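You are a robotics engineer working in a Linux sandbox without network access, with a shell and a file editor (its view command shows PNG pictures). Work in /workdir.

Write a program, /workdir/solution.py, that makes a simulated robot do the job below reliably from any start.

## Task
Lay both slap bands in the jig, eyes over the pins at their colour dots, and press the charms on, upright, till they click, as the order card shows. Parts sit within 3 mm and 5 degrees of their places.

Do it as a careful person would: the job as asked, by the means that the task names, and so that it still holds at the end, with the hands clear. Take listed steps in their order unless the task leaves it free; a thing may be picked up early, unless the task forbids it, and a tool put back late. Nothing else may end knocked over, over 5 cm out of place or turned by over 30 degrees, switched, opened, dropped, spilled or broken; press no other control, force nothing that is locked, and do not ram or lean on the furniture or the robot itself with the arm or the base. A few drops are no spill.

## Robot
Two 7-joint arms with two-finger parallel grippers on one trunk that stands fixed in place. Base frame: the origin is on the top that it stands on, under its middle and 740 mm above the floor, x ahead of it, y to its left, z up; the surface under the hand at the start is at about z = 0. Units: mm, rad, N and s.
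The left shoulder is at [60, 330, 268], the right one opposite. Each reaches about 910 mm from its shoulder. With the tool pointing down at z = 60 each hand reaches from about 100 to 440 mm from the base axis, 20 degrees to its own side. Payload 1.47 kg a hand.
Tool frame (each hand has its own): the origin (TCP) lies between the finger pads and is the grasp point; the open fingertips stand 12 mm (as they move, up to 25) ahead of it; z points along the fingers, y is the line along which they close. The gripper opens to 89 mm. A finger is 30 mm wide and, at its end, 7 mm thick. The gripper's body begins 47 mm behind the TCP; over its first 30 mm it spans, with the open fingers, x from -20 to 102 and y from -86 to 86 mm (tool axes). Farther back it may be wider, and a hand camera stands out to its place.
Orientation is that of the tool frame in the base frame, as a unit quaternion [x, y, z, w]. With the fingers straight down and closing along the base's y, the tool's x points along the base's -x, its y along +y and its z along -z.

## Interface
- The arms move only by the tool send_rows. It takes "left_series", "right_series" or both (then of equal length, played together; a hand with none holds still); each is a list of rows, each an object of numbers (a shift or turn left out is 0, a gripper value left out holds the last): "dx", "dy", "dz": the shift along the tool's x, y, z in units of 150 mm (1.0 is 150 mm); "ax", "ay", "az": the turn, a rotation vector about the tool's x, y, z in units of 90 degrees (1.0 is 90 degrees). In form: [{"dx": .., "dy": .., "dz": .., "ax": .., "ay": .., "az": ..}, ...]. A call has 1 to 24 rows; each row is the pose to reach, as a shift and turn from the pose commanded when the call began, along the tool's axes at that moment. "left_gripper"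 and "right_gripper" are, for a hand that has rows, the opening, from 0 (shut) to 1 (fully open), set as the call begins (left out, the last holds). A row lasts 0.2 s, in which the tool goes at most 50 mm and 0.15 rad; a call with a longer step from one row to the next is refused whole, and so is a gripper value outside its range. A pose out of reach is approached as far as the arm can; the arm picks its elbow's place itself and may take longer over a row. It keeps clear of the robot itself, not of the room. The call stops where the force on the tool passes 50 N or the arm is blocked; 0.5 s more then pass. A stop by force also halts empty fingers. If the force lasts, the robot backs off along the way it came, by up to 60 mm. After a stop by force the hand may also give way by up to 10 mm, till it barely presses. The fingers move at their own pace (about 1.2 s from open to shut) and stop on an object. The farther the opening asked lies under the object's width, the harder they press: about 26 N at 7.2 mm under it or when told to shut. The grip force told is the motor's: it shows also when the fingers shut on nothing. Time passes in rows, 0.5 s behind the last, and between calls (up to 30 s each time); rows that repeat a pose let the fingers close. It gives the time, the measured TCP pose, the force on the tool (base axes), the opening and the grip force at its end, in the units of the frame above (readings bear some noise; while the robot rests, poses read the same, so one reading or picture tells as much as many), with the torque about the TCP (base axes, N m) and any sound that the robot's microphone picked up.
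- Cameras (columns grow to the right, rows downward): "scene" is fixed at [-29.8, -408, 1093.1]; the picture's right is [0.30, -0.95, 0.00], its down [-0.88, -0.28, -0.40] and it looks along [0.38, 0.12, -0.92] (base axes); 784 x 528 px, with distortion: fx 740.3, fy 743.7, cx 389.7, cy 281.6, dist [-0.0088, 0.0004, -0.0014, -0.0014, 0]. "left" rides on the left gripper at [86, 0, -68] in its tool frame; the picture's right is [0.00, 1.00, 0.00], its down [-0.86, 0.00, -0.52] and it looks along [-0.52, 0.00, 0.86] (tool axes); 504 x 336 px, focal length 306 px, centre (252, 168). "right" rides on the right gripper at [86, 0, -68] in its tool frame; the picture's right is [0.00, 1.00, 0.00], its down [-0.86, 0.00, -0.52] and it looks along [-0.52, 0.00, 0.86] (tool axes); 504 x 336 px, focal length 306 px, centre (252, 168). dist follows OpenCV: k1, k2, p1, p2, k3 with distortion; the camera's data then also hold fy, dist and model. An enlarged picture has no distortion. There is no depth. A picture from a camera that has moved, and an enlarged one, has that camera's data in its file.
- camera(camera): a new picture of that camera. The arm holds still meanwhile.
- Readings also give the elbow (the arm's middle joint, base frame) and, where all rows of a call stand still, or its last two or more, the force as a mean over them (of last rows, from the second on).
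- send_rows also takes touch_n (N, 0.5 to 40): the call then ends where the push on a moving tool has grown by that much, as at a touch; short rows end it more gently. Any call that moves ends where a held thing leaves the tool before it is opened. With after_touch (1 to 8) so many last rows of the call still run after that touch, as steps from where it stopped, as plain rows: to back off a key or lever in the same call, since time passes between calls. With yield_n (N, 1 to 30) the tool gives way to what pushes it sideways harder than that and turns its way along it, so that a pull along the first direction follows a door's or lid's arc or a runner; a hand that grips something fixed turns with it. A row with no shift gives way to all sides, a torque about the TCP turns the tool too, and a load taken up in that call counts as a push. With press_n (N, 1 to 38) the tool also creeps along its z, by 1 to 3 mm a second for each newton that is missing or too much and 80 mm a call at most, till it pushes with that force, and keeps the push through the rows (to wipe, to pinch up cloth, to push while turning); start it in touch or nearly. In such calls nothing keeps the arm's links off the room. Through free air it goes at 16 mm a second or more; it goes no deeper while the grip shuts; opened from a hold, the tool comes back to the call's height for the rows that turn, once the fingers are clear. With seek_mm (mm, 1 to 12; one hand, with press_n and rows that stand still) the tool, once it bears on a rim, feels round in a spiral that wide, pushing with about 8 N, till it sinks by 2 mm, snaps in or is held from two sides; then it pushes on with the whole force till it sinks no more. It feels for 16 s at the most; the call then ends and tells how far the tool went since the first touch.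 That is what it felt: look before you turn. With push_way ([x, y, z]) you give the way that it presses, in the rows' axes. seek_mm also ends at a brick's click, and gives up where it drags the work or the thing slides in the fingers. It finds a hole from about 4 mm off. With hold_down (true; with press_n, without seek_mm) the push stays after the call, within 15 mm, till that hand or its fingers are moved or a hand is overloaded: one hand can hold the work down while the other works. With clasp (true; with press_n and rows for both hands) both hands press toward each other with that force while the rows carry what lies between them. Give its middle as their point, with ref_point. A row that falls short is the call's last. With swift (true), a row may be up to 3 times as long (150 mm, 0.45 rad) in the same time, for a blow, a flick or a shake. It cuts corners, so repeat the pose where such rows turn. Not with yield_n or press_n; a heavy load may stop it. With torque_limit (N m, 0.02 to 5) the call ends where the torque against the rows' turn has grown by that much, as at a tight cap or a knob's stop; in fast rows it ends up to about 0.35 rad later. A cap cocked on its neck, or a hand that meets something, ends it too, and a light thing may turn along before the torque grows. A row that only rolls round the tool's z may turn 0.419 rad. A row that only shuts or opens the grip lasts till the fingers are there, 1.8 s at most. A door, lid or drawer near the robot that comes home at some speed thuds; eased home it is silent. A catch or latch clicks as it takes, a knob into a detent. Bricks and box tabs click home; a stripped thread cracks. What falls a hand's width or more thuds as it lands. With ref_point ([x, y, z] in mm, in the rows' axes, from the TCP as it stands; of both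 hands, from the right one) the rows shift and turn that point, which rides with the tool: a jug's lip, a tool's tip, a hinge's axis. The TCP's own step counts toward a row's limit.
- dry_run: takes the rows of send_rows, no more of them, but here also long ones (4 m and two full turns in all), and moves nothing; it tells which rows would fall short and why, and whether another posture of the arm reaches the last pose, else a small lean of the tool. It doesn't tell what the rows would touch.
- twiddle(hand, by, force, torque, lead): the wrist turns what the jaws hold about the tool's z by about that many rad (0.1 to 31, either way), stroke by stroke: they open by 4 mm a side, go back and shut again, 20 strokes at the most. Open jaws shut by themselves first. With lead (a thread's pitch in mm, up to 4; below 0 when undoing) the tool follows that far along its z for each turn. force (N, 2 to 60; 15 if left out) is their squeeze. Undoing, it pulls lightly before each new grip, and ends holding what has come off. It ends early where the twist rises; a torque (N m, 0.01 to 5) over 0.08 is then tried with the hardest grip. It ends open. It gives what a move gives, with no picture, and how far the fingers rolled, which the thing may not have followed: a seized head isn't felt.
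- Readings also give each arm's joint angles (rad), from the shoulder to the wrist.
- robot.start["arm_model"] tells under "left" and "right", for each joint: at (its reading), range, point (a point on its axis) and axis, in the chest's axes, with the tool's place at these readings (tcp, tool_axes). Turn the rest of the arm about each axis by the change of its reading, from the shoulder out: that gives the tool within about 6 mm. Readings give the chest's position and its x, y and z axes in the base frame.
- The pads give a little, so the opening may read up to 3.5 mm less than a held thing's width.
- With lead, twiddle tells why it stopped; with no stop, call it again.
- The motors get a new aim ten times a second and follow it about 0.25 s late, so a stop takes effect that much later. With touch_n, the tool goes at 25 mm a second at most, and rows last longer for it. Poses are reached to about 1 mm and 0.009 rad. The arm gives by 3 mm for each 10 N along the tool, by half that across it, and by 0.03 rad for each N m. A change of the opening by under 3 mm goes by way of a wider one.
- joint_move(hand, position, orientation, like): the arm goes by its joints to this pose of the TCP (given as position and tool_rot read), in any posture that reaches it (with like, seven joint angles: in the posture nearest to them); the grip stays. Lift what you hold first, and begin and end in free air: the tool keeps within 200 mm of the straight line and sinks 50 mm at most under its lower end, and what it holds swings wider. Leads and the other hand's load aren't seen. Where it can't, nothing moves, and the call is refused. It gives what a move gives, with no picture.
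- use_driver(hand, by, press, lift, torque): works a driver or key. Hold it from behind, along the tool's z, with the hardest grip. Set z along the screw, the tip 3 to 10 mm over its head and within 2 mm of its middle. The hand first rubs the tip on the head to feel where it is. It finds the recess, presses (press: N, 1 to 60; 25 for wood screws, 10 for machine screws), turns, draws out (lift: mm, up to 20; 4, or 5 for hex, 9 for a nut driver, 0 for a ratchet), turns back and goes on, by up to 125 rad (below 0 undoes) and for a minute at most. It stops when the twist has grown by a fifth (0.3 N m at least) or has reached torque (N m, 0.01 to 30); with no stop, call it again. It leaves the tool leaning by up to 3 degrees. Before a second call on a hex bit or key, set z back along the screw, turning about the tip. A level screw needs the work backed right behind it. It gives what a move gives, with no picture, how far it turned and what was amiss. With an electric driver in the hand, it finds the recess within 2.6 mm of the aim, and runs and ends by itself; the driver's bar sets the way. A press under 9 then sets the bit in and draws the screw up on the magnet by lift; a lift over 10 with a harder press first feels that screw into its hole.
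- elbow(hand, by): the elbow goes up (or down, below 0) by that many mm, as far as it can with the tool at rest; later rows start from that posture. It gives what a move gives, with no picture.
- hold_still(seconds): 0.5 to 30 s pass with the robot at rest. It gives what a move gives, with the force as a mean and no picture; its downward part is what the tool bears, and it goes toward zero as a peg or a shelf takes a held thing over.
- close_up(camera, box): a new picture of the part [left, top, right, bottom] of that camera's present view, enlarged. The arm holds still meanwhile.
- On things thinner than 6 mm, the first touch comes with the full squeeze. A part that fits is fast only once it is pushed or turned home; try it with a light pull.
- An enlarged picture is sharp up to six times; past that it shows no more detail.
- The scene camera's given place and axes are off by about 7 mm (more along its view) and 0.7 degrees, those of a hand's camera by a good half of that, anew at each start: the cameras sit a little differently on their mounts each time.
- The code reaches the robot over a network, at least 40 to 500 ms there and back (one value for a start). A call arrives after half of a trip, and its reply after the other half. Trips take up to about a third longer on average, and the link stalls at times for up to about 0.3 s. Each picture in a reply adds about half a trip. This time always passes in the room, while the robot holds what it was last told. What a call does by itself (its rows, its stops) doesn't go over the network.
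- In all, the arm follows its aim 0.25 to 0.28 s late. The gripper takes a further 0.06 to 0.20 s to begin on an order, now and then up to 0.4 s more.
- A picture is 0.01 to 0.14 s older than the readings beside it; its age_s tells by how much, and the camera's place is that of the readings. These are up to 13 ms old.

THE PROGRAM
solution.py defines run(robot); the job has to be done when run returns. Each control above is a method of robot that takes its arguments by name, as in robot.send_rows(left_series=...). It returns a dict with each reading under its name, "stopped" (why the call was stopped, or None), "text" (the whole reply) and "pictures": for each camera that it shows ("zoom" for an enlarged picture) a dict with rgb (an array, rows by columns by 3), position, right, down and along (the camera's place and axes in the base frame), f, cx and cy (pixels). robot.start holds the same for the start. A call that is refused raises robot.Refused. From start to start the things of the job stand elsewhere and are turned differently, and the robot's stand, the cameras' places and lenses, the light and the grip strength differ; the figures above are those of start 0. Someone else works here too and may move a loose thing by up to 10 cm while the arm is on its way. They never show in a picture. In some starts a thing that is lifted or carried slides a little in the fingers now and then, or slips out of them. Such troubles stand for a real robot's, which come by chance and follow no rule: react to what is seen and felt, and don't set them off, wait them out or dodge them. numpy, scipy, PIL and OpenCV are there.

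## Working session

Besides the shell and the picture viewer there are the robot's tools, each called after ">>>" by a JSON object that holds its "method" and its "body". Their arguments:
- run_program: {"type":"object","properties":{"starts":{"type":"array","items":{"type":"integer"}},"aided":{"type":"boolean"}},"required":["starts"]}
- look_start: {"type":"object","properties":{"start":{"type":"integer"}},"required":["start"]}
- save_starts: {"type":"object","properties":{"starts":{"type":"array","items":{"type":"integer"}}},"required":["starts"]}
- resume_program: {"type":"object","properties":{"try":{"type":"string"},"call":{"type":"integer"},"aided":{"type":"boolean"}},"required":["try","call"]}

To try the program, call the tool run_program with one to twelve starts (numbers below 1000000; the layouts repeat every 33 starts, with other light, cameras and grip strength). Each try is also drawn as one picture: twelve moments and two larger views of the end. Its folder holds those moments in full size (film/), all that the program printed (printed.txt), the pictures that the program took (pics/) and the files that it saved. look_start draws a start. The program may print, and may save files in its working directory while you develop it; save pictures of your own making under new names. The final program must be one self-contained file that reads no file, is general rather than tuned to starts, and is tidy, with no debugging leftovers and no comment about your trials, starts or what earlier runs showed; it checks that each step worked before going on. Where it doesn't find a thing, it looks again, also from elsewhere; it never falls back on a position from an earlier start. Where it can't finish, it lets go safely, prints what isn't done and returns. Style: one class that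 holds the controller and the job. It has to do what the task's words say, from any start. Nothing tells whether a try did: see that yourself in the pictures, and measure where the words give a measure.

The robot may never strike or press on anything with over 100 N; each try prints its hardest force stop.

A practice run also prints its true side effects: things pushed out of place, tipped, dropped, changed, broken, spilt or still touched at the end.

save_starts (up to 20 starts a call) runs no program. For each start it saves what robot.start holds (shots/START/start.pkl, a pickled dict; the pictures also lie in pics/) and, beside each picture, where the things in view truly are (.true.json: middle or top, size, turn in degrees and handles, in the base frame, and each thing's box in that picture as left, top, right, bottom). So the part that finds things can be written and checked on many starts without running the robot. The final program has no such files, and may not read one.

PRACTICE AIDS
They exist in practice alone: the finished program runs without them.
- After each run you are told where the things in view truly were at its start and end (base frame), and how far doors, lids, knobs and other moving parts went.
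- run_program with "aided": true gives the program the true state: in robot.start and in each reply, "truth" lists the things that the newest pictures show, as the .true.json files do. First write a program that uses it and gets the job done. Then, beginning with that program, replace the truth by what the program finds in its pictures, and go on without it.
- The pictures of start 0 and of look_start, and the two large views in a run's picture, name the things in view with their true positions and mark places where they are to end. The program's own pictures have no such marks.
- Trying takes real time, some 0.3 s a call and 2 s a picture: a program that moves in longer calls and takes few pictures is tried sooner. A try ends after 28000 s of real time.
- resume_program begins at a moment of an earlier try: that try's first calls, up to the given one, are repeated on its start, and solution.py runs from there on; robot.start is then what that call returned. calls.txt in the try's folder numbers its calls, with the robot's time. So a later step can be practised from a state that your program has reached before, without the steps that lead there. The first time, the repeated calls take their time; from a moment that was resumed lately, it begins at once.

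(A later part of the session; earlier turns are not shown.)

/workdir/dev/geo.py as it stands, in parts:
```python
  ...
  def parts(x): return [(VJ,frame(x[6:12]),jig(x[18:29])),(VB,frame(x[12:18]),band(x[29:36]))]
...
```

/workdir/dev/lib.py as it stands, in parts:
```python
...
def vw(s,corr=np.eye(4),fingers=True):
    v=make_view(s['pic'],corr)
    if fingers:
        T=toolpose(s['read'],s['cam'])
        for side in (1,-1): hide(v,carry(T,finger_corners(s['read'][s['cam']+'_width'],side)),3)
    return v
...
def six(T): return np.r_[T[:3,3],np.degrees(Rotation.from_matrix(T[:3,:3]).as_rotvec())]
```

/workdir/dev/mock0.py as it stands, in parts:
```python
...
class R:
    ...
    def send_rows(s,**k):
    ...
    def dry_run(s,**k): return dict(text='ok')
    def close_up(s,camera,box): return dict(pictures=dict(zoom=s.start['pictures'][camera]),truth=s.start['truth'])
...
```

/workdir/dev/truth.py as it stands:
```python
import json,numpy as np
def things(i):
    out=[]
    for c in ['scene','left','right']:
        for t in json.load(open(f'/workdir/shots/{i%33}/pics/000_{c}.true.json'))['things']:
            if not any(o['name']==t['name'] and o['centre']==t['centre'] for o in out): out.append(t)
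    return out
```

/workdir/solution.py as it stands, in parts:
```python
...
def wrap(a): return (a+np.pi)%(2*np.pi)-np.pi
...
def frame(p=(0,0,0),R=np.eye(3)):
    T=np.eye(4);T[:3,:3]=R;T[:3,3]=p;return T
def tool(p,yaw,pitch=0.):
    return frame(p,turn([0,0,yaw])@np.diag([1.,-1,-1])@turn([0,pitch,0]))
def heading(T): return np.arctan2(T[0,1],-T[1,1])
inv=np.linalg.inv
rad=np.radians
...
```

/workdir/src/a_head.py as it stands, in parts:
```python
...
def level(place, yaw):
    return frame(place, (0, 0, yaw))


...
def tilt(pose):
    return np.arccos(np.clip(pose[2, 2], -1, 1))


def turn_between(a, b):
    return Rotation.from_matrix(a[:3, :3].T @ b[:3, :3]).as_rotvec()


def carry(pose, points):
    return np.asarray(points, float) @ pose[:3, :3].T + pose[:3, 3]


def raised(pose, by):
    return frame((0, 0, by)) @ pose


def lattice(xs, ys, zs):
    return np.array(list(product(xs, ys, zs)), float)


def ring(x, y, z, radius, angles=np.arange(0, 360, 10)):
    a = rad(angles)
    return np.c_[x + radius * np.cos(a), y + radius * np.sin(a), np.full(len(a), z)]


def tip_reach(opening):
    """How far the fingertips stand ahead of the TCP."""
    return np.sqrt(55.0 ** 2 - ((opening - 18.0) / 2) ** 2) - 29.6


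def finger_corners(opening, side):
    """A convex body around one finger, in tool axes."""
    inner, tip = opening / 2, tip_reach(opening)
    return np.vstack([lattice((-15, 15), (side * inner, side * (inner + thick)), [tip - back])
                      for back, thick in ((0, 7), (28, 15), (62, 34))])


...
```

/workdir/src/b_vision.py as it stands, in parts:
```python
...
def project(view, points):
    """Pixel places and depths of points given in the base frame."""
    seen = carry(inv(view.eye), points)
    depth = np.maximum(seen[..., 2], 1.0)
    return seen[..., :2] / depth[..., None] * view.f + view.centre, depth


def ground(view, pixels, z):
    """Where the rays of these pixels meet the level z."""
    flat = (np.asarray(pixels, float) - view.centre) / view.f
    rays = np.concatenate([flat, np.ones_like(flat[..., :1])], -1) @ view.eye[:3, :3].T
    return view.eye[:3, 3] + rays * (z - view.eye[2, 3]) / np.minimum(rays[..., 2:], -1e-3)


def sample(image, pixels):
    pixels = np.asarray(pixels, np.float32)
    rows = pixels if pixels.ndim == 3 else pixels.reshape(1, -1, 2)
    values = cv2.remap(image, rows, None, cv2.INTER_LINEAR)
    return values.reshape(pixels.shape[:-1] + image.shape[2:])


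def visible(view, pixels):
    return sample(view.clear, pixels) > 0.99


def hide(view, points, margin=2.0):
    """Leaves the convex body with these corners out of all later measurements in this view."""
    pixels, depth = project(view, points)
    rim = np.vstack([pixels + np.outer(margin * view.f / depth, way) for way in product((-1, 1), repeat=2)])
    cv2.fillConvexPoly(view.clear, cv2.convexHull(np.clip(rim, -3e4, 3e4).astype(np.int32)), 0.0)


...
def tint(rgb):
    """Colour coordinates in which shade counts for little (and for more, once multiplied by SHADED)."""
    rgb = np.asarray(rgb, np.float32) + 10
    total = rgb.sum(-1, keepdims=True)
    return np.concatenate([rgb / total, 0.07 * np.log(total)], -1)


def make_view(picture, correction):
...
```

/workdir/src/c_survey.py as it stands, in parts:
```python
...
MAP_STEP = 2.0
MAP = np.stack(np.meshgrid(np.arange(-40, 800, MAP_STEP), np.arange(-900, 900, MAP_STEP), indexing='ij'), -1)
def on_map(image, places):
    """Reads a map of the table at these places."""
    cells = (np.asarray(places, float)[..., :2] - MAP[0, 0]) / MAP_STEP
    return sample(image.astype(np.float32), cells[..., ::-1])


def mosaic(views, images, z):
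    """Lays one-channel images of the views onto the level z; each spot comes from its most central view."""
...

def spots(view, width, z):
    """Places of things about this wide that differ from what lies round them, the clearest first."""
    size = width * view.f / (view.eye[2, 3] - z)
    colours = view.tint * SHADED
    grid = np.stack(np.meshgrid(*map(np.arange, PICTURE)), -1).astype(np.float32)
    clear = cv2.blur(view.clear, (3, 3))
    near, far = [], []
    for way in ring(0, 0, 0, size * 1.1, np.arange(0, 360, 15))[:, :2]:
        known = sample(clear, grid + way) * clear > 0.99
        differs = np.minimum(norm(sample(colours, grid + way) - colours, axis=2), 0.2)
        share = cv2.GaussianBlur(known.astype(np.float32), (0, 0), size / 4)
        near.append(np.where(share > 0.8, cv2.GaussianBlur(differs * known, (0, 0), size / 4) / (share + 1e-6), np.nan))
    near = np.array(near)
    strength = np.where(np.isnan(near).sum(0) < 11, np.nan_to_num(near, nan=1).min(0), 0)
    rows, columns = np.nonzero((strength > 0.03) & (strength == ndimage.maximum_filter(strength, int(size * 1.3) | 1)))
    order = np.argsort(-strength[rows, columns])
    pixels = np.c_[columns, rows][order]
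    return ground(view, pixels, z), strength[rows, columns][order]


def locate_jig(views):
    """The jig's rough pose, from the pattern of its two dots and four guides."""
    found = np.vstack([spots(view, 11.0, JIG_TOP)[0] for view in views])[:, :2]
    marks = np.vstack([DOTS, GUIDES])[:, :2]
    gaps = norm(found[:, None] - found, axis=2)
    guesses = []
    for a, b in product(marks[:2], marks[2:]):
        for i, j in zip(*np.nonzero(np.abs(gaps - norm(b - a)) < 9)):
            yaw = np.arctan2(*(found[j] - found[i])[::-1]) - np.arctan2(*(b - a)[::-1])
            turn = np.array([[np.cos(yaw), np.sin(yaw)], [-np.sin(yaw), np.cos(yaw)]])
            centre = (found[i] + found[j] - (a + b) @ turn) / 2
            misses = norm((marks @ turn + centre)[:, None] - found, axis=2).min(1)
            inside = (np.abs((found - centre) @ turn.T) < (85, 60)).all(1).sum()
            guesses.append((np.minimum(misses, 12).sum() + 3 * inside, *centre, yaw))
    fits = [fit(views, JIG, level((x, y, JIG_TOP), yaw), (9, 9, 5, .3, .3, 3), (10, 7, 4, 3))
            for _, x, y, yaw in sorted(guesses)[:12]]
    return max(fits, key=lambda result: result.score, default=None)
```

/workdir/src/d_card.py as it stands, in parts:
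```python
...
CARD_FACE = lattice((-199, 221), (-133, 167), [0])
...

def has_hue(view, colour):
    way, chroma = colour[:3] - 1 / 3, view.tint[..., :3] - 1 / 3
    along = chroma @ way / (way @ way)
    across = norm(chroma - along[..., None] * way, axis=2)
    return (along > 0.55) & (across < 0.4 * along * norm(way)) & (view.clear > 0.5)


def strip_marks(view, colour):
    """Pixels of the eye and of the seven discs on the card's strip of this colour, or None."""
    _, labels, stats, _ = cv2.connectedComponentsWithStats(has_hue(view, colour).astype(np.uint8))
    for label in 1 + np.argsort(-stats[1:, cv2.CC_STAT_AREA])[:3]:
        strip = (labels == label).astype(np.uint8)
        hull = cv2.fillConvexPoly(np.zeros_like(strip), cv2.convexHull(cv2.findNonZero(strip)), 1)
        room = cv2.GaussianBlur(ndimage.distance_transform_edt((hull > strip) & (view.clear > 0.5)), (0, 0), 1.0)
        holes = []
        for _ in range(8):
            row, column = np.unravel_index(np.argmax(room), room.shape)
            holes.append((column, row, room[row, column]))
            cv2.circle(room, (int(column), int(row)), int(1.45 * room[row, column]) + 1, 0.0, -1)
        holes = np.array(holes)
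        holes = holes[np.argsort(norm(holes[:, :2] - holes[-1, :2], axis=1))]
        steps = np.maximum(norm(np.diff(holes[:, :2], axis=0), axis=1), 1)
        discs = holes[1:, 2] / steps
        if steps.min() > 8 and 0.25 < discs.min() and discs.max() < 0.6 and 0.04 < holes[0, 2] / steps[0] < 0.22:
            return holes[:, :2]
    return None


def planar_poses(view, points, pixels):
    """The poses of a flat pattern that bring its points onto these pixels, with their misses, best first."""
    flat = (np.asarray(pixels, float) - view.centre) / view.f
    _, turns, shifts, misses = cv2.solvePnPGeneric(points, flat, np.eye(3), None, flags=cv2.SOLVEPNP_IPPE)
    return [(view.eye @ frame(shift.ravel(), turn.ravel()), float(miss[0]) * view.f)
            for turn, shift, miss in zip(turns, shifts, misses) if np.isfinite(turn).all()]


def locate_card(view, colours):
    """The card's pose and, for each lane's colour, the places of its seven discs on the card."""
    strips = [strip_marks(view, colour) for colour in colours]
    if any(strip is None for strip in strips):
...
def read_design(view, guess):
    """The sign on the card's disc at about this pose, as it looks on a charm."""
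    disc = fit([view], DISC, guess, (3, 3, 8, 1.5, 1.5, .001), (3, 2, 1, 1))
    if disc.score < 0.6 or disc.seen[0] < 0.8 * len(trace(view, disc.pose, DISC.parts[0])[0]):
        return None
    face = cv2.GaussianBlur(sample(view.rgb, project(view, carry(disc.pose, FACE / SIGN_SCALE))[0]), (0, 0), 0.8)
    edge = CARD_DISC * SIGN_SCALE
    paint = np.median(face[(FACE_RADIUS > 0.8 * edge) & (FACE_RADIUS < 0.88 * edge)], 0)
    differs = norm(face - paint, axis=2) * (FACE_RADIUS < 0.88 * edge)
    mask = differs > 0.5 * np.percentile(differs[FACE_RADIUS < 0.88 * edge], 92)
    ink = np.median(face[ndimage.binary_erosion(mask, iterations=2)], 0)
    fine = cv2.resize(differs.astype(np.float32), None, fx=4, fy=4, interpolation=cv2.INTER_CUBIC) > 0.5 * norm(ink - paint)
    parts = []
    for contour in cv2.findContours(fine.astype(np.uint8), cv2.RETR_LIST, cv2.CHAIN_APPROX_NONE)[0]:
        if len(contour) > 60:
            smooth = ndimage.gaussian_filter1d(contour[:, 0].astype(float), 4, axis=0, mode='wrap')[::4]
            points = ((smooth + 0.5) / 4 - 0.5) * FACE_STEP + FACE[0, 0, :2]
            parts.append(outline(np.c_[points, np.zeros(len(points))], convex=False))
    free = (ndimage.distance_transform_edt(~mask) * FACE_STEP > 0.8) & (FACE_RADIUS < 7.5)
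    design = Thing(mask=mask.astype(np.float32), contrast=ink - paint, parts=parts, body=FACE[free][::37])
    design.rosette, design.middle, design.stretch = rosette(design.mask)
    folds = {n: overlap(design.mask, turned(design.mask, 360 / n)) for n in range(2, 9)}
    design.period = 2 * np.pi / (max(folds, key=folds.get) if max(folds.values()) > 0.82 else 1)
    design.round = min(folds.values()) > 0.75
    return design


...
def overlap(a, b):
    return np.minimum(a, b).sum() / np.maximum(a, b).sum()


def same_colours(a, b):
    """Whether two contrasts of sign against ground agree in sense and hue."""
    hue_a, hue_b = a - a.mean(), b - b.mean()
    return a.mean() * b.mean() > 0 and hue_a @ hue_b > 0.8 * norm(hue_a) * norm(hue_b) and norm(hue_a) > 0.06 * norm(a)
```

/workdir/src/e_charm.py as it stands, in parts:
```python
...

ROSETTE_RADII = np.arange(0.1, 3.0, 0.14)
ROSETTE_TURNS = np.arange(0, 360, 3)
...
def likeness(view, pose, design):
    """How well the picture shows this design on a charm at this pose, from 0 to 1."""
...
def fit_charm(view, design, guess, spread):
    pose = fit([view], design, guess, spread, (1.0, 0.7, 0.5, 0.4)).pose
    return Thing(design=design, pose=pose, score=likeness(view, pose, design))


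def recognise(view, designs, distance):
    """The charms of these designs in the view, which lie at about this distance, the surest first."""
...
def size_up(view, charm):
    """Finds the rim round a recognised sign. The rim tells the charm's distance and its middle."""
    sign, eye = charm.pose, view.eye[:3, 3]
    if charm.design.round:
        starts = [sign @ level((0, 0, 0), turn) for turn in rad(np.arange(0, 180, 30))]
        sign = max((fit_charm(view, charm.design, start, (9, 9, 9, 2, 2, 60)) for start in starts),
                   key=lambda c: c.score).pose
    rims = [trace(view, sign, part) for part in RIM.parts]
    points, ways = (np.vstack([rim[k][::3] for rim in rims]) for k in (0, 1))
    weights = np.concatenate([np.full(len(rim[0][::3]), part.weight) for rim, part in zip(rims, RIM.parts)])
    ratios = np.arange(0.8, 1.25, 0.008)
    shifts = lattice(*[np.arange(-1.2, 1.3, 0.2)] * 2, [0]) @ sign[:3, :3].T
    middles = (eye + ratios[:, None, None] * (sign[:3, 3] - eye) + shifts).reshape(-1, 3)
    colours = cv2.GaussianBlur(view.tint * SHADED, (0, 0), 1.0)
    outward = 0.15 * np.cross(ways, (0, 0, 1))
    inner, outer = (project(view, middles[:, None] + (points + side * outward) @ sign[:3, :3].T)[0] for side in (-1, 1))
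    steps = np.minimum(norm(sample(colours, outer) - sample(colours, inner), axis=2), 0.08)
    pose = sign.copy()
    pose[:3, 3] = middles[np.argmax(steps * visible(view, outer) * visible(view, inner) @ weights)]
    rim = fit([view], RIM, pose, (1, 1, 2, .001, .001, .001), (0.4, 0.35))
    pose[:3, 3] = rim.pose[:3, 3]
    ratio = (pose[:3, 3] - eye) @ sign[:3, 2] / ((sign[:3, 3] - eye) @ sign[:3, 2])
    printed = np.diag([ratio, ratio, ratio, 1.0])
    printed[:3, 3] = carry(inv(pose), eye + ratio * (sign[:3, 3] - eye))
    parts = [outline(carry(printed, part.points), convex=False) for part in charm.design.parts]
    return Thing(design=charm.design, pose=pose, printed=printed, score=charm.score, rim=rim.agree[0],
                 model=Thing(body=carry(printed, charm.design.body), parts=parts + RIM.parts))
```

View /workdir/v/a.png

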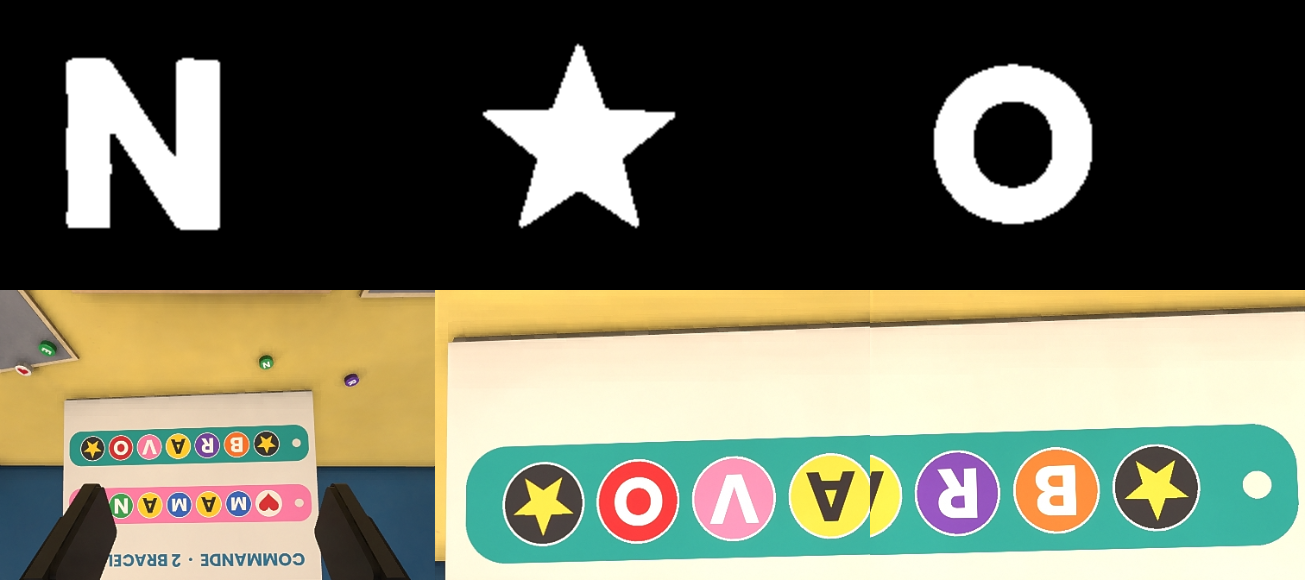

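```bash
cd /workdir; python3 - <<'E'
s=open('src/d_card.py').read()
s=s.replace('''    design.period = 2 * np.pi / (max(folds, key=folds.get) if max(folds.values()) > 0.82 else 1)
    design.round = min(folds.values()) > 0.75
''','''    design.round = min(folds.values()) > 0.75
    design.folds = 2 if design.round else max(folds, key=folds.get) if max(folds.values()) > 0.82 else 1
''')
s=s.replace('''def has_hue(view, colour):
    way, chroma = colour[:3] - 1 / 3, view.tint[..., :3] - 1 / 3
    along = chroma @ way / (way @ way)
    across = norm(chroma - along[..., None] * way, axis=2)
    return (along > 0.55) & (across < 0.4 * along * norm(way)) & (view.clear > 0.5)


''','')
open('src/d_card.py','w').write(s)
s=open('src/c_survey.py').read()
a=s.index('def spots');b=s.index('def locate_jig')
s=s[:a]+'''def has_hue(view, colour):
    way, chroma = colour[:3] - 1 / 3, view.tint[..., :3] - 1 / 3
    along = chroma @ way / (way @ way)
    across = norm(chroma - along[..., None] * way, axis=2)
    return (along > 0.55) & (across < 0.4 * along * norm(way)) & (view.clear > 0.5)


def bare_table(view, colour):
    """Where the view shows the table, whose colour is about this one."""
    chroma = cv2.GaussianBlur(view.tint, (0, 0), 1.0)[..., :3]
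    alike = (norm(chroma - colour[:3], axis=2) < 0.05) & (view.clear > 0.5)
    return norm(chroma - np.median(chroma[alike], 0), axis=2) < 0.04 if alike.mean() > 0.02 else alike


def colour_at(views, points):
    looks = [(view, project(view, points)[0]) for view in views]
    colours = np.vstack([sample(view.tint, pixels)[visible(view, pixels)] for view, pixels in looks])
    return np.median(colours, 0) if len(colours) else None


def spots(view, width, z):
    """Places and strengths of things about this wide that differ from all round them, clearest first."""
    size = width * view.f / (view.eye[2, 3] - z)
    colours = np.dstack([view.tint[..., 1:] * SHADED[1:], view.tint[..., 0], view.clear])
    weakest, ways = np.ones_like(view.clear), np.zeros_like(view.clear)
    for way in ring(0, 0, 0, size * 1.1, np.arange(0, 360, 15))[:, :2]:
        beside = cv2.warpAffine(colours, np.c_[np.eye(2), way], tuple(PICTURE))
        known = (beside[..., 4] * view.clear > 0.99).astype(np.float32)
        differs = np.minimum(norm((beside - colours)[..., :4], axis=2), 0.2) * known
        share, total = (cv2.GaussianBlur(image, (0, 0), size / 4) for image in (known, differs))
        weakest = np.where(share > 0.8, np.minimum(weakest, total / (share + 1e-6)), weakest)
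        ways += share > 0.8
    strength = weakest * (ways > 13)
    rows, columns = np.nonzero((strength > 0.03) & (strength == ndimage.maximum_filter(strength, int(size * 1.3) | 1)))
    order = np.argsort(-strength[rows, columns])
    return ground(view, np.c_[columns, rows][order], z), strength[rows, columns][order]


'''+s[b:]
s=s.replace('''            inside = (np.abs((found - centre) @ turn.T) < (85, 60)).all(1).sum()
            guesses.append((np.minimum(misses, 12).sum() + 3 * inside, *centre, yaw))
    fits = [fit(views, JIG, level((x, y, JIG_TOP), yaw), (9, 9, 5, .3, .3, 3), (10, 7, 4, 3))
            for _, x, y, yaw in sorted(guesses)[:12]]
    return max(fits, key=lambda result: result.score, default=None)
''','''            between = (np.abs((found - centre) @ turn.T) < (125, 12)).all(1).sum()
            guesses.append((np.minimum(misses, 12).sum() + 4 * between, *centre, yaw))
    poses = []
    for _, x, y, yaw in sorted(guesses):
        if len(poses) < 8 and all(norm(p[:2, 3] - (x, y)) > 8 or abs(wrap(heading(p) - yaw)) > 0.1 for p in poses):
            poses.append(level((x, y, JIG_TOP), yaw))
    fits = [fit([view], JIG, pose, (9, 9, 5, .3, .3, 3), (10, 7, 4, 3)) for pose in poses for view in views]
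    return max(fits, key=lambda result: result.agree[1:] @ (result.seen[1:] > 5) + result.agree[0], default=None)


def band_guesses(views, colour):
    """Rough poses of the long, narrow things of this colour, the longest first."""
    top = REST_TOP + BAND_THICK
    mask = ndimage.binary_fill_holes(mosaic(views, [has_hue(view, colour) for view in views], top) > 0.5)
    labels, _ = ndimage.label(mask)
    guesses = []
    for label in 1 + np.nonzero(np.bincount(labels.ravel())[1:] * MAP_STEP ** 2 > 1500)[0]:
        places = MAP[labels == label]
        way = np.linalg.eigh(np.cov(places.T))[1][:, 1]
        along = (places - places.mean(0)) @ way
        width = np.sqrt(12) * np.std(places @ (way[1], -way[0]))
        if 90 < np.ptp(along) < 270 and 15 < width < 40:
            middle = places.mean(0) + way * (along.max() + along.min()) / 2
            guesses.append((np.ptp(along), level((*middle, top), np.arctan2(way[1], way[0]))))
    return [pose for _, pose in sorted(guesses, key=lambda guess: -guess[0])]


def locate_band(view, colour):
    """The band of this colour in a view that shows all of it, with its eye end told from the other."""
    fits = []
    for guess, z, turn in product(band_guesses([view], colour)[:2], (BAND_THICK, JIG_TOP), (0, np.pi)):
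        place = ground(view, project(view, guess[:3, 3])[0], z)
        fits.append(fit([view], BAND, level(place, heading(guess) + turn), (6, 6, 8, 2, 2, 3), (6, 4, 2.5, 1.5, 1)))
    return max(fits, key=lambda result: result.score, default=None)
''')
open('src/c_survey.py','w').write(s)
s=open('src/e_charm.py').read()
s=s.replace('''    if charm.design.round:
        starts = [sign @ level((0, 0, 0), turn) for turn in rad(np.arange(0, 180, 30))]
        sign = max((fit_charm(view, charm.design, start, (9, 9, 9, 2, 2, 60)) for start in starts),
                   key=lambda c: c.score).pose
''','''    if tilt(sign) < LEANING:
        turns = rad(np.arange(0, 180, 30)) if charm.design.round else [0]
        fits = [fit_charm(view, charm.design, level(sign[:3, 3], heading(sign) + turn), (9, 9, 9, .2, .2, 60))
                for turn in turns]
        sign = max(fits, key=lambda c: c.score).pose
''')
s=s.replace("ROSETTE_RADII = ","LEANING = rad(11)\nROSETTE_RADII = ",1)
open('src/e_charm.py','w').write(s)
E
cat > src/f_ctrl.py <<'E'


# ---------------------------------------------------------------- the robot and the job

OPEN, CHARM_OPENING, BAND_OPENING = 89.0, 32.0, 42.0
HOVER, HIGH = 100.0, 340.0
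REACH, ROLL = (205.0, 695.0), rad(165)
BAND_LOAD = lattice(np.linspace(-115, 115, 13), (-12.5, 12.5), [-BAND_THICK])
ATTEMPTS = 5


def hand_corners(opening):
    """Points on the outside of the hand and its camera, in tool axes."""
    wide = 42 + opening / 2
    return np.vstack([finger_corners(opening, 1), finger_corners(opening, -1),
                      lattice((-20, 20), np.linspace(-wide, wide, 5), (-47, -77)),
                      lattice((60, 102), (-45, 0, 45), (-47, -77)),
                      lattice((-75, 0, 60, 110), (-55, 0, 55), (-110, -160, -210))])


def underfoot(pose, opening, obstacles, margin=1.5):
    """How many of the obstacle points (x, y, top) the fingertips would come down on."""
    flat = np.abs(carry(inv(level(pose[:3, 3], heading(pose))), obstacles)[:, :2])
    return int(((flat[:, 0] < 15 + margin) & (np.abs(flat[:, 1] - (opening + 34) / 4) < (opening - 6) / 4 + margin)
                & (obstacles[:, 2] > pose[2, 3] - tip_reach(opening) - 0.5)).sum())


def disc_points(place, top):
    return np.vstack([ring(place[0], place[1], top, radius, np.arange(0, 360, 15)) for radius in (5, 10)])


class Bracelets:
    """Drives both arms through the job. A step that fails raises RuntimeError and is taken up anew."""

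    def __init__(self, robot):
        self.robot, self.now = robot, robot.start
        self.base = {hand: np.array(robot.start['arm_model'][hand]['point'][0][:2]) for hand in SIDE}
        self.seat = {hand: np.eye(4) for hand in SIDE}
        self.mount = {hand: inv(self.pose(hand)) @ make_view(robot.start['pictures'][hand], np.eye(4)).told
                      for hand in SIDE}
        self.hand, self.held, self.snapped = 'left', None, False
        self.jig = self.card = self.table = self.room = None
        self.table_colour, self.calibrated = {}, set()
        self.lanes = [Thing(y=y, colour=None, band=None, done=False, failures=0) for y in LANES]
        self.slots, self.designs, self.charms, self.views = [], [], [], []
        self.spots, self.surveys = np.empty((0, 3)), 0

    # ------------------------------------------------------------ moving

    def pose(self, hand=None):
        hand = hand or self.hand
        return frame(self.now[hand + '_position'], Rotation.from_quat(self.now[hand + '_tool_rot']).as_rotvec())

    def opening(self, hand=None):
        return self.now[(hand or self.hand) + '_width']

    def bearing(self, hand, pose):
        return np.arctan2(*(pose[:2, 3] - self.base[hand])[::-1])

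    def roll(self, hand, pose):
        """The tool's yaw against the arm's own direction; the wrist cannot turn through half a circle."""
        return wrap(np.arctan2(pose[0, 1], -pose[1, 1]) - self.bearing(hand, pose))

    def free(self, poses, opening, load=None):
        """Whether the hand and its load keep off the card and the robot's stands in all these poses."""
        corners = hand_corners(opening) if load is None else np.vstack([hand_corners(opening), load])
        points = np.vstack([carry(pose, corners) for pose in poses])
        stands = [(base, 68) for base in self.base.values()] + [((0, 0), 42)]
        if any(((norm(points[:, :2] - place, axis=1) < radius) & (points[:, 2] < 330)).any() for place, radius in stands):
            return False
        if self.card is None:
            return True
        local = carry(inv(self.card), points)
        beside = (local[:, 0] < CARD_FACE[0, 0] - 10) | (local[:, 0] > CARD_FACE[-1, 0] + 10)
        return bool((beside | (local[:, 2] > 10) | (points[:, 2] > carry(self.card, CARD_FACE)[:, 2].max() + 20)).all())

    def within(self, hand, pose, opening, load=None):
        """Whether this hand should be able to come down to the pose."""
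        return (REACH[0] < norm(pose[:2, 3] - self.base[hand]) < REACH[1] and abs(self.roll(hand, pose)) < ROLL
                and self.free([raised(pose, by) for by in (0, 35, 70)], opening, load))

    def line(self, hand, start, goal, step=45.0):
        """Poses from start to goal, a row apart; they bend round the arm's stand and slow down at the end."""
        yaw = self.roll(hand, goal) - self.roll(hand, start) + self.bearing(hand, goal) - self.bearing(hand, start)
        lean = turn_between(level((0, 0, 0), yaw) @ start, goal)
        places = np.linspace(start[:3, 3], goal[:3, 3], 60)
        spokes = places[:, :2] - self.base[hand]
        radii = norm(spokes, axis=1)
        places[:, :2] += spokes * np.maximum(min(radii[0], radii[-1], 300) / radii - 1, 0)[:, None]
        run = np.r_[0, np.cumsum(norm(np.diff(places, axis=0), axis=1) + 1e-9)]
        count = max(1, np.ceil(run[-1] / step), np.ceil((abs(yaw) + norm(lean)) / 0.145))
        poses = []
        for share in np.r_[np.arange(1, count), count - 0.35, count] / count:
            pose = level((0, 0, 0), yaw * share) @ start @ frame(turn=lean * share)
            pose[:3, 3] = [np.interp(share * run[-1], run, column) for column in places.T]
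            poses.append(pose)
        return poses

    def route(self, hand, start, goal, opening, load=None):
        """A way up, across and to the goal that keeps hand and load off the room, or None."""
        def moved(pose, x=None, z=0.0):
            return frame((0 if x is None else x - pose[0, 3], 0, max(0.0, z - pose[2, 3]))) @ pose

        for z in (HOVER - 10, HIGH):
            first, last = moved(start, z=z), moved(goal, z=z)
            for vias in ([], [moved(first, 340)], [moved(last, 340)], [moved(first, 340), moved(last, 340)]):
                stops = [start, first, *vias, last, goal]
                legs = [self.line(hand, a, b) if np.abs(a - b).max() > 1e-6 else [] for a, b in zip(stops, stops[1:])]
                if self.free(sum(legs[1:], [goal]), opening, load):
                    return sum(legs, []) or [goal]
        return None

    @staticmethod
    def rows(origin, poses):
        steps = [np.r_[carry(inv(origin), pose[:3, 3]) / 150, turn_between(origin, pose) / (np.pi / 2)] for pose in poses]
        return [dict(zip(('dx', 'dy', 'dz', 'ax', 'ay', 'az'), map(float, step))) for step in steps]

    def reachable(self, poses):
        """Asks the robot whether the working hand could follow these poses from where it is."""
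        few = poses[::-1][::len(poses) // 24 + 1][::-1]
        try:
            reply = self.robot.dry_run(**{self.hand + '_series': self.rows(self.pose(), few)})
        except self.robot.Refused:
            return False
        return 'short' not in reply['text']

    def play(self, paths, opening=None, **options):
        """Sends each hand along its poses. Returns whether they ran to the end."""
        count = max(map(len, paths.values()))
        paths = {hand: [self.pose(hand)] + poses + poses[-1:] * (count - len(poses)) for hand, poses in paths.items()}
        for first in range(0, count, 24):
            call = {hand + '_series': self.rows(poses[first], poses[first + 1:first + 25]) for hand, poses in paths.items()}
            if opening is not None:
                call.update({hand + '_gripper': opening / OPEN for hand in paths})
            self.now = self.robot.send_rows(**call, **options)
            self.snapped |= any('heard' in line and 'snap' in line for line in self.now['text'].splitlines())
            if self.now['stopped']:
                return False
        return all(norm(self.pose(hand)[:3, 3] - poses[-1][:3, 3]) < 12 for hand, poses in paths.items())

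    def move(self, goal, step=45.0, **options):
        return self.play({self.hand: self.line(self.hand, self.pose(), goal, step)}, **options)

    def grip(self, opening):
        self.play({self.hand: [self.pose()]}, opening)

    def settle(self, goal, points, tolerance):
        """Corrects the hand till these points of it (tool axes) stand over their places at the goal."""
        for _ in range(5):
            miss = carry(self.pose(), points) - carry(goal, points)
            if norm(miss[:, :2], axis=1).max() < tolerance and np.abs(miss[:, 2]).max() < 1.5:
                return
            self.move(goal)

    def load(self):
        return carry(self.held.grasp, self.held.points) if self.held else None

    def travel(self, goal, opening=None):
        poses = self.route(self.hand, self.pose(), goal, opening or self.opening(), self.load())
        if poses is None or not self.reachable(poses):
            raise RuntimeError('no way to the next pose')
        if not self.play({self.hand: poses}, opening):
            raise RuntimeError(f"the move ended early: {self.now['stopped'] or 'out of reach'}")

    def can_travel(self, *goals, opening):
        """Whether the working hand can visit these poses in turn."""
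        poses = [self.pose()]
        for goal in goals:
            leg = self.route(self.hand, poses[-1], goal, opening)
            if leg is None:
                return False
            poses += leg
        return self.reachable(poses[1:])

    def park(self, hand):
        goal = tool((110, SIDE[hand] * 720, 300), SIDE[hand] * rad(60))
        if norm(self.pose(hand)[:3, 3] - goal[:3, 3]) > 20:
            poses = self.route(hand, self.pose(hand), goal, self.opening(hand))
            if poses is None or not self.play({hand: poses}):
                raise RuntimeError(f'the {hand} hand could not be parked')

    def use(self, hand):
        """Makes this the working hand and parks the other."""
        self.hand = hand
        self.park(next(other for other in SIDE if other != hand))

    # ------------------------------------------------------------ looking

    def look(self, point=None, zoom=1.0, hand=None):
        """A picture of a hand's camera, enlarged about a point, with the fingers left out."""
        hand = hand or self.hand
        box = np.r_[0, 0, PICTURE]
        if point is not None:
            whole = self.robot.start['pictures'][hand]
            seen = carry(inv(self.pose(hand) @ self.mount[hand] @ self.seat[hand]), point)
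            half = PICTURE / 2 / zoom
            middle = np.clip(seen[:2] / max(seen[2], 1) * whole['f'] + (whole['cx'], whole['cy']), half, PICTURE - half)
            box = np.round(np.r_[middle - half, middle + half])
        reply = self.robot.close_up(camera=hand, box=[int(edge) for edge in box])
        view = make_view(reply['pictures']['zoom'], self.seat[hand])
        view.hand = hand
        for side in (1, -1):
            hide(view, carry(self.pose(hand), finger_corners(self.opening(hand), side)), 1.0 if hand in self.calibrated else 5.0)
        return view

    def camera_at(self, hand, place, yaw, pitch):
        pose = tool((0, 0, 0), yaw, pitch)
        return frame(place - carry(pose, self.mount[hand][:3, 3])) @ pose

    def aimed(self, hand, point, distance, yaw, pitch=0.0):
        """The tool pose that shows a point at this distance, above the fingers in the picture."""
        way = carry(tool((0, 0, 0), yaw, pitch), (-np.sin(rad(24)), 0, np.cos(rad(24))))
        return self.camera_at(hand, point - distance * way, yaw, pitch)

    def look_down_on(self, point, distance, yaws=None):
        """Brings a camera over a point, the working hand's if it can."""
        for hand in sorted(SIDE, key=lambda h: h != self.hand)[:1 if self.held else 2]:
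            ahead = self.bearing(hand, frame(point))
            now = self.roll(hand, self.pose(hand))
            for yaw in sorted(ahead + rad(np.arange(-150, 151, 30)) if yaws is None else yaws,
                              key=lambda y: abs(wrap(y - ahead) - now)):
                goal = self.aimed(hand, point, distance, yaw, rad(15))
                if self.within(hand, goal, OPEN):
                    self.use(hand)
                    if self.can_travel(goal, opening=OPEN):
                        return self.travel(goal, OPEN)
        raise RuntimeError('no camera can be brought there')
E
cat > src/g_find.py <<'E'

    # ------------------------------------------------------------ finding

    def survey(self, for_charms=False):
        """Looks over the whole table with both cameras, each time from somewhat other places."""
        x, shift = ((385, 0), (430, 90), (330, 45), (470, 140))[self.surveys % 4]
        self.surveys += 1
        self.views = []
        self.play({hand: self.line(hand, self.pose(hand), raised(self.pose(hand), max(0.0, HIGH - self.pose(hand)[2, 3])))
                   for hand in SIDE})
        if for_charms:
            self.charms, self.spots = [], np.empty((0, 3))
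        for y in (660 + shift / 3, 400 + shift, 140 + shift, 140)[:4 if shift else 3]:
            goals = {hand: self.camera_at(hand, (x, side * y, 440), -side * np.pi / 2, rad(24)) for hand, side in SIDE.items()}
            for _ in range(2):
                if self.play({hand: self.line(hand, self.pose(hand), goal) for hand, goal in goals.items()}, OPEN):
                    break
            for hand in SIDE:
                self.views.append(self.look(hand=hand))
                if for_charms:
                    self.scan(self.views[-1])
        if self.table_colour:
            self.map_table()

    def map_table(self):
        """Maps the table's extent and how far each place on it is from anything that lies there."""
        bare = mosaic(self.views, [bare_table(view, self.table_colour[view.hand]) for view in self.views], 0.0) > 0.5
        labels, _ = ndimage.label(ndimage.binary_opening(bare, iterations=3))
        sizes = np.bincount(labels.ravel())
        sizes[0] = 0
        ours = np.isin(labels, [label for label in np.nonzero(sizes > 1000)[0]
                                if norm(MAP[labels == label] - self.jig[:2, 3], axis=1).min() < 250])
        if ours.any():
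            self.table = cv2.fillConvexPoly(np.zeros(ours.shape, np.uint8), cv2.convexHull(cv2.findNonZero(ours.astype(np.uint8))), 1)
            self.room = ndimage.distance_transform_edt(ours) * MAP_STEP

    def find_jig(self):
        for _ in range(3):
            self.survey()
            found = locate_jig(self.views)
            if found and found.score > 0.45:
                self.jig = level((*found.pose[:2, 3], JIG_TOP), heading(found.pose))
                self.look_down_on(self.jig[:3, 3], 400)
                view = self.look()
                found = fit([view], JIG, self.jig, (9, 9, 5, .4, .4, 3), (10, 7, 4, 3, 2))
                if found.score > 0.45 and found.seen[1:3].all():
                    for lane, dot in zip(self.lanes, DOTS):
                        lane.colour = colour_at([view], carry(found.pose, ring(*dot, 2.0)))
                    self.jig = level((*found.pose[:2, 3], JIG_TOP), heading(found.pose))
                    return
        self.jig = None
        raise RuntimeError('the jig was not found')

    def calibrate(self, hand):
        """Finds how this hand's camera truly sits, from views of the jig all round."""
        self.use(hand)
        views, ahead = [], self.bearing(hand, self.jig)
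        rounds = ((-125, 0), (-60, 22), (0, 0), (60, -10), (125, 20)), ((95, 0), (30, 15), (-30, -10), (-95, 15))
        for stations in rounds:
            for roll, pitch in stations:
                goal = self.aimed(hand, self.jig[:3, 3], 310, ahead + rad(roll), rad(pitch))
                if self.free([goal], OPEN) and abs(self.roll(hand, goal)) < ROLL and self.can_travel(goal, opening=OPEN):
                    self.travel(goal, OPEN)
                    views.append(self.look())
            if len(views) >= 4:
                break
        found = fit(views, JIG, self.jig, (10, 10, .7, .05, .05, 3), (10, 8, 6, 4, 3, 2, 1.5, 1), calibrate=True)
        if len(views) < 2 or found.score < 0.5:
            self.jig = None
            raise RuntimeError('the jig was not where it had been seen')
        self.seat[hand] = found.seat
        self.jig = level((*found.pose[:2, 3], JIG_TOP), heading(found.pose))
        self.table_colour[hand] = colour_at(views, carry(self.jig, ring(0, 0, -JIG_TOP, 1) * (190, 130, 1)))
        self.calibrated.add(hand)
        for view in self.views:
            view.eye = view.told @ self.seat[view.hand]

    def read_card(self):
        """Finds the card and takes from it the sign for each stud."""
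        printed = mosaic(self.views, [sum(has_hue(v, lane.colour) for lane in self.lanes) for v in self.views], 90.0)
        middle = MAP.reshape(-1, 2)[np.argmax(cv2.GaussianBlur(printed, (0, 0), 70 / MAP_STEP))]
        for aside, back in ((0, 350), (70, 380), (-70, 380), (0, 420), (140, 330), (-140, 330)):
            place = np.r_[middle + (-back, aside), 380]
            for hand in sorted(SIDE, key=lambda h: abs(norm(place[:2] - self.base[h]) - 350)):
                goal = self.camera_at(hand, place, np.pi - np.arctan2(aside, back), -rad(31))
                self.use(hand)
                if abs(self.roll(hand, goal)) < rad(172) and self.can_travel(goal, opening=OPEN):
                    self.travel(goal, OPEN)
                    if self.read_discs():
                        return
                    break
        raise RuntimeError('the order card could not be read')

    def read_discs(self):
        view = self.look()
        found = locate_card(view, [lane.colour for lane in self.lanes])
        if found is None:
            return False
        self.card, rows = found
        designs, slots = [], []
        for lane, row in zip(self.lanes, rows):
            for x, place in zip(STUDS_X, row):
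                disc = self.card @ frame(place)
                design = read_design(self.look(disc[:3, 3], 5.0), disc)
                if design is None:
                    return False
                known = [d for d in designs if overlap(d.mask, design.mask) > 0.82 and same_colours(d.contrast, design.contrast)]
                designs += [] if known else [design]
                slots.append(Thing(lane=lane, x=x, design=(known or [design])[0], done=False, failures=0))
        self.designs, self.slots = designs, slots
        return True

    def find_band(self, lane):
        for attempt in range(3):
            if attempt:
                self.survey()
            for guess in band_guesses(self.views, lane.colour)[:2]:
                for _ in range(2):
                    self.look_down_on(guess[:3, 3], 300)
                    view = self.look()
                    found = locate_band(view, lane.colour)
                    if found and found.score > 0.5 and np.count_nonzero(found.seen) > 6:
                        lane.band = found.pose
                        return
                    guess = (band_guesses([view], lane.colour) + [guess])[0]
        raise RuntimeError('a band was not found')

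    def scan(self, view, near=None):
        """Enlarges each spot of this view that may be a charm and notes the charms of the order."""
        hide(view, carry(self.card, CARD_FACE), 8)
        places, strengths = spots(view, CHARM_WIDTH, CHARM_THICK)
        wanted = (on_map(self.table, places) > 0.5) & (strengths > (0.05 if self.surveys < 3 else 0.035))
        for base in self.base.values():
            wanted &= norm(places[:, :2] - base, axis=1) > 80
        if near is not None:
            wanted &= norm(places[:, :2] - near[:2], axis=1) < 170
        self.spots = np.vstack([self.spots, places[wanted & (strengths > 0.075)]])
        taken = [self.slot_pose(slot)[:3, 3] for slot in self.slots if slot.done]
        for index in np.nonzero(wanted)[0]:
            pixel, distance = project(view, places[index])
            known = [project(view, place)[0] for place in taken + [charm.pose[:3, 3] for charm in self.charms]]
            if not wanted[index] or any(norm(pixel - other) < 14 * view.f / distance for other in known):
                continue
            zoom = self.look(places[index], min(6.0, distance / 60), view.hand)
            whole = [visible(zoom, project(zoom, ring(*place, 16))[0]).all() for place in places]
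            wanted &= ~np.array(whole)
            for charm in recognise(zoom, self.designs, distance):
                charm.pose[:3, 3] = ground(zoom, charm.pixel, size_up(zoom, charm).pose[2, 3].clip(10, 33))
                if all(norm(charm.pose[:2, 3] - place[:2]) > 12 for place in taken + [c.pose[:3, 3] for c in self.charms]):
                    charm.clutter = self.clutter(zoom, charm.pose)
                    self.charms.append(charm)

    def clutter(self, view, pose):
        """Points round a charm where the view shows something else than the bare table."""
        points = lattice(*[np.arange(-36, 37, 2.0)] * 2, [0]) + (*pose[:2, 3], BOARD_TOP / 2)
        others = Thing(**{**vars(view), 'clear': view.clear.copy()})
        hide(others, carry(pose, RIM.parts[0].points), 2.5)
        pixels, _ = project(view, points)
        covered = ndimage.binary_opening(~bare_table(view, self.table_colour[view.hand]) & (others.clear > 0.5), iterations=2)
        return points[sample(covered.astype(np.float32), pixels) > 0.5] + (0, 0, BOARD_TOP / 2)

    def lane_pose(self, lane):
        return self.jig @ frame((0, lane.y, BAND_THICK))

    def slot_pose(self, slot):
        return self.lane_pose(slot.lane) @ frame((slot.x, 0, CHARM_THICK))
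E
cat > src/h_job.py <<'E'

    # ------------------------------------------------------------ taking and leaving things

    def choose(self, plans, opening):
        """The cheapest plan (hand, grasp, release) that the arm agrees to."""
        def cost(plan):
            rolls = [self.roll(plan.hand, pose) for pose in (self.pose(plan.hand), plan.grasp, plan.release)]
            return plan.cost + 0.25 * np.abs(np.diff(rolls)).sum() + 0.6 * (plan.hand != self.hand)

        for plan in sorted(plans, key=cost)[:12]:
            self.use(plan.hand)
            if self.can_travel(plan.grasp, plan.release, opening=opening):
                return plan
        return None

    def take(self, thing, points, grasp, opening, width):
        """Comes down on a thing, shuts the fingers on it and lifts it."""
        self.move(raised(grasp, 14), 30, opening=opening)
        self.settle(raised(grasp, 14), [(0, 0, 0)], 1.5)
        self.move(grasp, 7, touch_n=5.0)
        if abs(self.pose()[2, 3] - grasp[2, 3]) > 1.2 and not self.now['stopped']:
            self.move(grasp, 7, touch_n=5.0)
        if self.pose()[2, 3] - grasp[2, 3] > 2.5:
            raise RuntimeError('the fingers came down on something')
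        self.grip(width - 8)
        self.held = Thing(grasp=inv(self.pose()) @ thing, points=points, width=width, opening=opening)
        self.held.grasp[1, 3] = 0
        self.check_grip()

    def check_grip(self):
        if not -3.6 < self.opening() - self.held.width < 3:
            raise RuntimeError('the thing is not in the fingers')

    def let_go(self):
        self.grip(self.held.opening)
        self.held = None
        self.move(raised(self.pose(), 25), 15)

    def resting(self, held, place, yaw):
        """The tool pose that sets a held thing down on the table at this place."""
        pose = tool((*place, 0), yaw)
        below = carry(pose @ held.grasp, held.points)[:, 2].min()
        return raised(pose, max(0.5 - below, tip_reach(held.width) + 0.5))

    def free_places(self, held, hand, near):
        """Tool poses that set a held thing down on bare table, those near this point first."""
        places = MAP[::10, ::10].reshape(-1, 2)
        places = places[on_map(self.room, places) > 38]
        others = np.reshape([charm.pose[:2, 3] for charm in self.charms], (-1, 2))
        for place in places[np.argsort(norm(places - near[:2], axis=1))]:
            if (norm(others - place, axis=1) < 50).any():
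                continue
            for roll in rad([0, 45, -45, 90, -90, 135, -135]):
                pose = self.resting(held, place, self.bearing(hand, frame((*place, 0))) + roll)
                load = carry(held.grasp, held.points)
                if self.within(hand, pose, held.opening, load) and on_map(self.room, carry(pose, load)).min() > 10:
                    yield pose

    def set_down(self, release):
        """Puts the held thing on the table and returns where it was left."""
        self.travel(raised(release, HOVER - release[2, 3]))
        self.check_grip()
        self.move(raised(release, 20), 30)
        self.move(raised(release, -0.5), 7, touch_n=3.0)
        if self.pose()[2, 3] - release[2, 3] > 6:
            self.room = np.minimum(self.room, norm(MAP - release[:2, 3], axis=2))
            raise RuntimeError('the place was not free')
        left = self.pose() @ self.held.grasp
        self.let_go()
        return left

    def recover(self):
        """Leaves both hands empty and off the work after a step has failed."""
        for _ in range(3):
            try:
                if self.held and self.opening() < self.held.width - 6 and self.opening() > self.held.width - 10:
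                    self.held = None
                if self.held:
                    release = next(self.free_places(self.held, self.hand, self.pose()[:3, 3]), None)
                    if release is not None:
                        self.set_down(release)
                if not self.held:
                    self.move(raised(self.pose(), max(0.0, HOVER - self.pose()[2, 3])))
                    return
            except (RuntimeError, self.robot.Refused) as trouble:
                print('While recovering:', trouble)
        if self.held:
            self.move(raised(self.pose(), -self.pose()[2, 3]), 10, touch_n=3.0)
            self.let_go()

    # ------------------------------------------------------------ bands

    def band_grasps(self, band):
        """Ways to hold a band by its edges; each is the tool pose in the band's frame, with a cost."""
        below = np.clip(band[2, 3] - BAND_THICK - 0.3, 0, 3.0)
        for x, yaw in product((0, -20, 20, -42, 42, -94), (0, np.pi)):
            if below < 1 or abs(abs(x) - 68) > 23:
                yield tool((x, 0, tip_reach(BAND_WIDTH) - BAND_THICK - below), yaw), abs(x) / 60 + (x * np.cos(yaw) > 0) * 0.3

    def band_plans(self, band, lane, hands=SIDE):
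        flat = level(band[:3, 3], heading(band))
        for hand, (hold, cost) in product(hands, self.band_grasps(band)):
            plan = Thing(hand=hand, hold=hold, cost=cost, grasp=flat @ hold, release=self.lane_pose(lane) @ hold)
            if all(self.within(hand, pose, BAND_OPENING) for pose in (plan.grasp, plan.release)):
                yield plan

    def lay_band(self, lane):
        self.find_band(lane)
        if self.band_lies_right(lane, lane.band):
            return
        plan = self.choose(self.band_plans(lane.band, lane), BAND_OPENING)
        if plan is None:
            raise RuntimeError('no hand reaches both the band and its lane')
        self.travel(raised(plan.grasp, 80), BAND_OPENING)
        found = fit([self.look()], BAND, lane.band, (3, 3, 2, .5, .5, 1.5), (5, 3, 2, 1, 0.7))
        if found.score < 0.5:
            raise RuntimeError('the band is no longer where it was seen')
        grasp = level(found.pose[:3, 3], heading(found.pose)) @ plan.hold
        self.take(found.pose, BAND_LOAD, grasp, BAND_OPENING, BAND_WIDTH)
        for _ in range(3):
            if self.seat_band(lane):
                break
        else:
            raise RuntimeError('the band did not go down over its pin')
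        self.let_go()
        if not self.band_lies_right(lane, self.lane_pose(lane)):
            raise RuntimeError('the band does not lie in its lane')

    def seat_band(self, lane):
        """Measures the held band and the jig, then lowers the eye over the pin."""
        views = []
        for ahead in (-10, 90):
            above = raised(self.lane_pose(lane), 75) @ inv(self.held.grasp)
            aside = -np.sign(lane.y) * 36
            self.travel(frame(self.jig[:3, 1] * aside + above[:3, 0] * (ahead - self.held.grasp[0, 3] * -1) * 0.6) @ above)
            views.append(self.look())
            self.check_grip()
        guesses = [self.pose() @ self.held.grasp @ frame((slid, 0, 0)) for slid in (0, -6, 6, -12, 12)]
        band = max((fit(views[-1:], BAND, guess, (3, 1.5, 2, 2, 2, 2), (4, 2.5, 1.5, 1, .7)) for guess in guesses),
                   key=lambda result: result.score)
        if band.score < 0.5:
            raise RuntimeError('the band is not seen in the hand')
        self.held.grasp = inv(self.tool_of(views[-1])) @ band.pose
        for view in views:
            hide(view, carry(self.tool_of(view) @ self.held.grasp, BAND.parts[0].points), 1.5)
        jig = fit(views, JIG, self.jig, (3, 3, 1, .15, .15, 1), (5, 3, 2, 1, .7))
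        if jig.score < 0.5:
            self.jig = None
            raise RuntimeError('the jig is no longer where it was seen')
        seated = jig.pose @ frame((0, lane.y, BAND_THICK)) @ inv(self.held.grasp)
        ends = carry(self.held.grasp, [(EYE_X, 0, 0), (GUIDES[0, 0], 0, 0)])
        self.travel(raised(seated, HOVER - 10 - seated[2, 3]))
        self.move(raised(seated, 11), 15)
        self.settle(raised(seated, 11), ends, 0.45)
        self.move(raised(seated, 1), 3, touch_n=3.0)
        return (carry(self.pose(), ends) - carry(seated, ends))[:, 2].max() < 5.0

    def tool_of(self, view):
        return view.told @ inv(self.mount[view.hand])

    def band_lies_right(self, lane, guess):
        """Looks from two sides whether the band lies flat in its lane, with the eye on the pin."""
        if norm(guess[:3, 3] - self.lane_pose(lane)[:3, 3]) > 6:
            return False
        views = []
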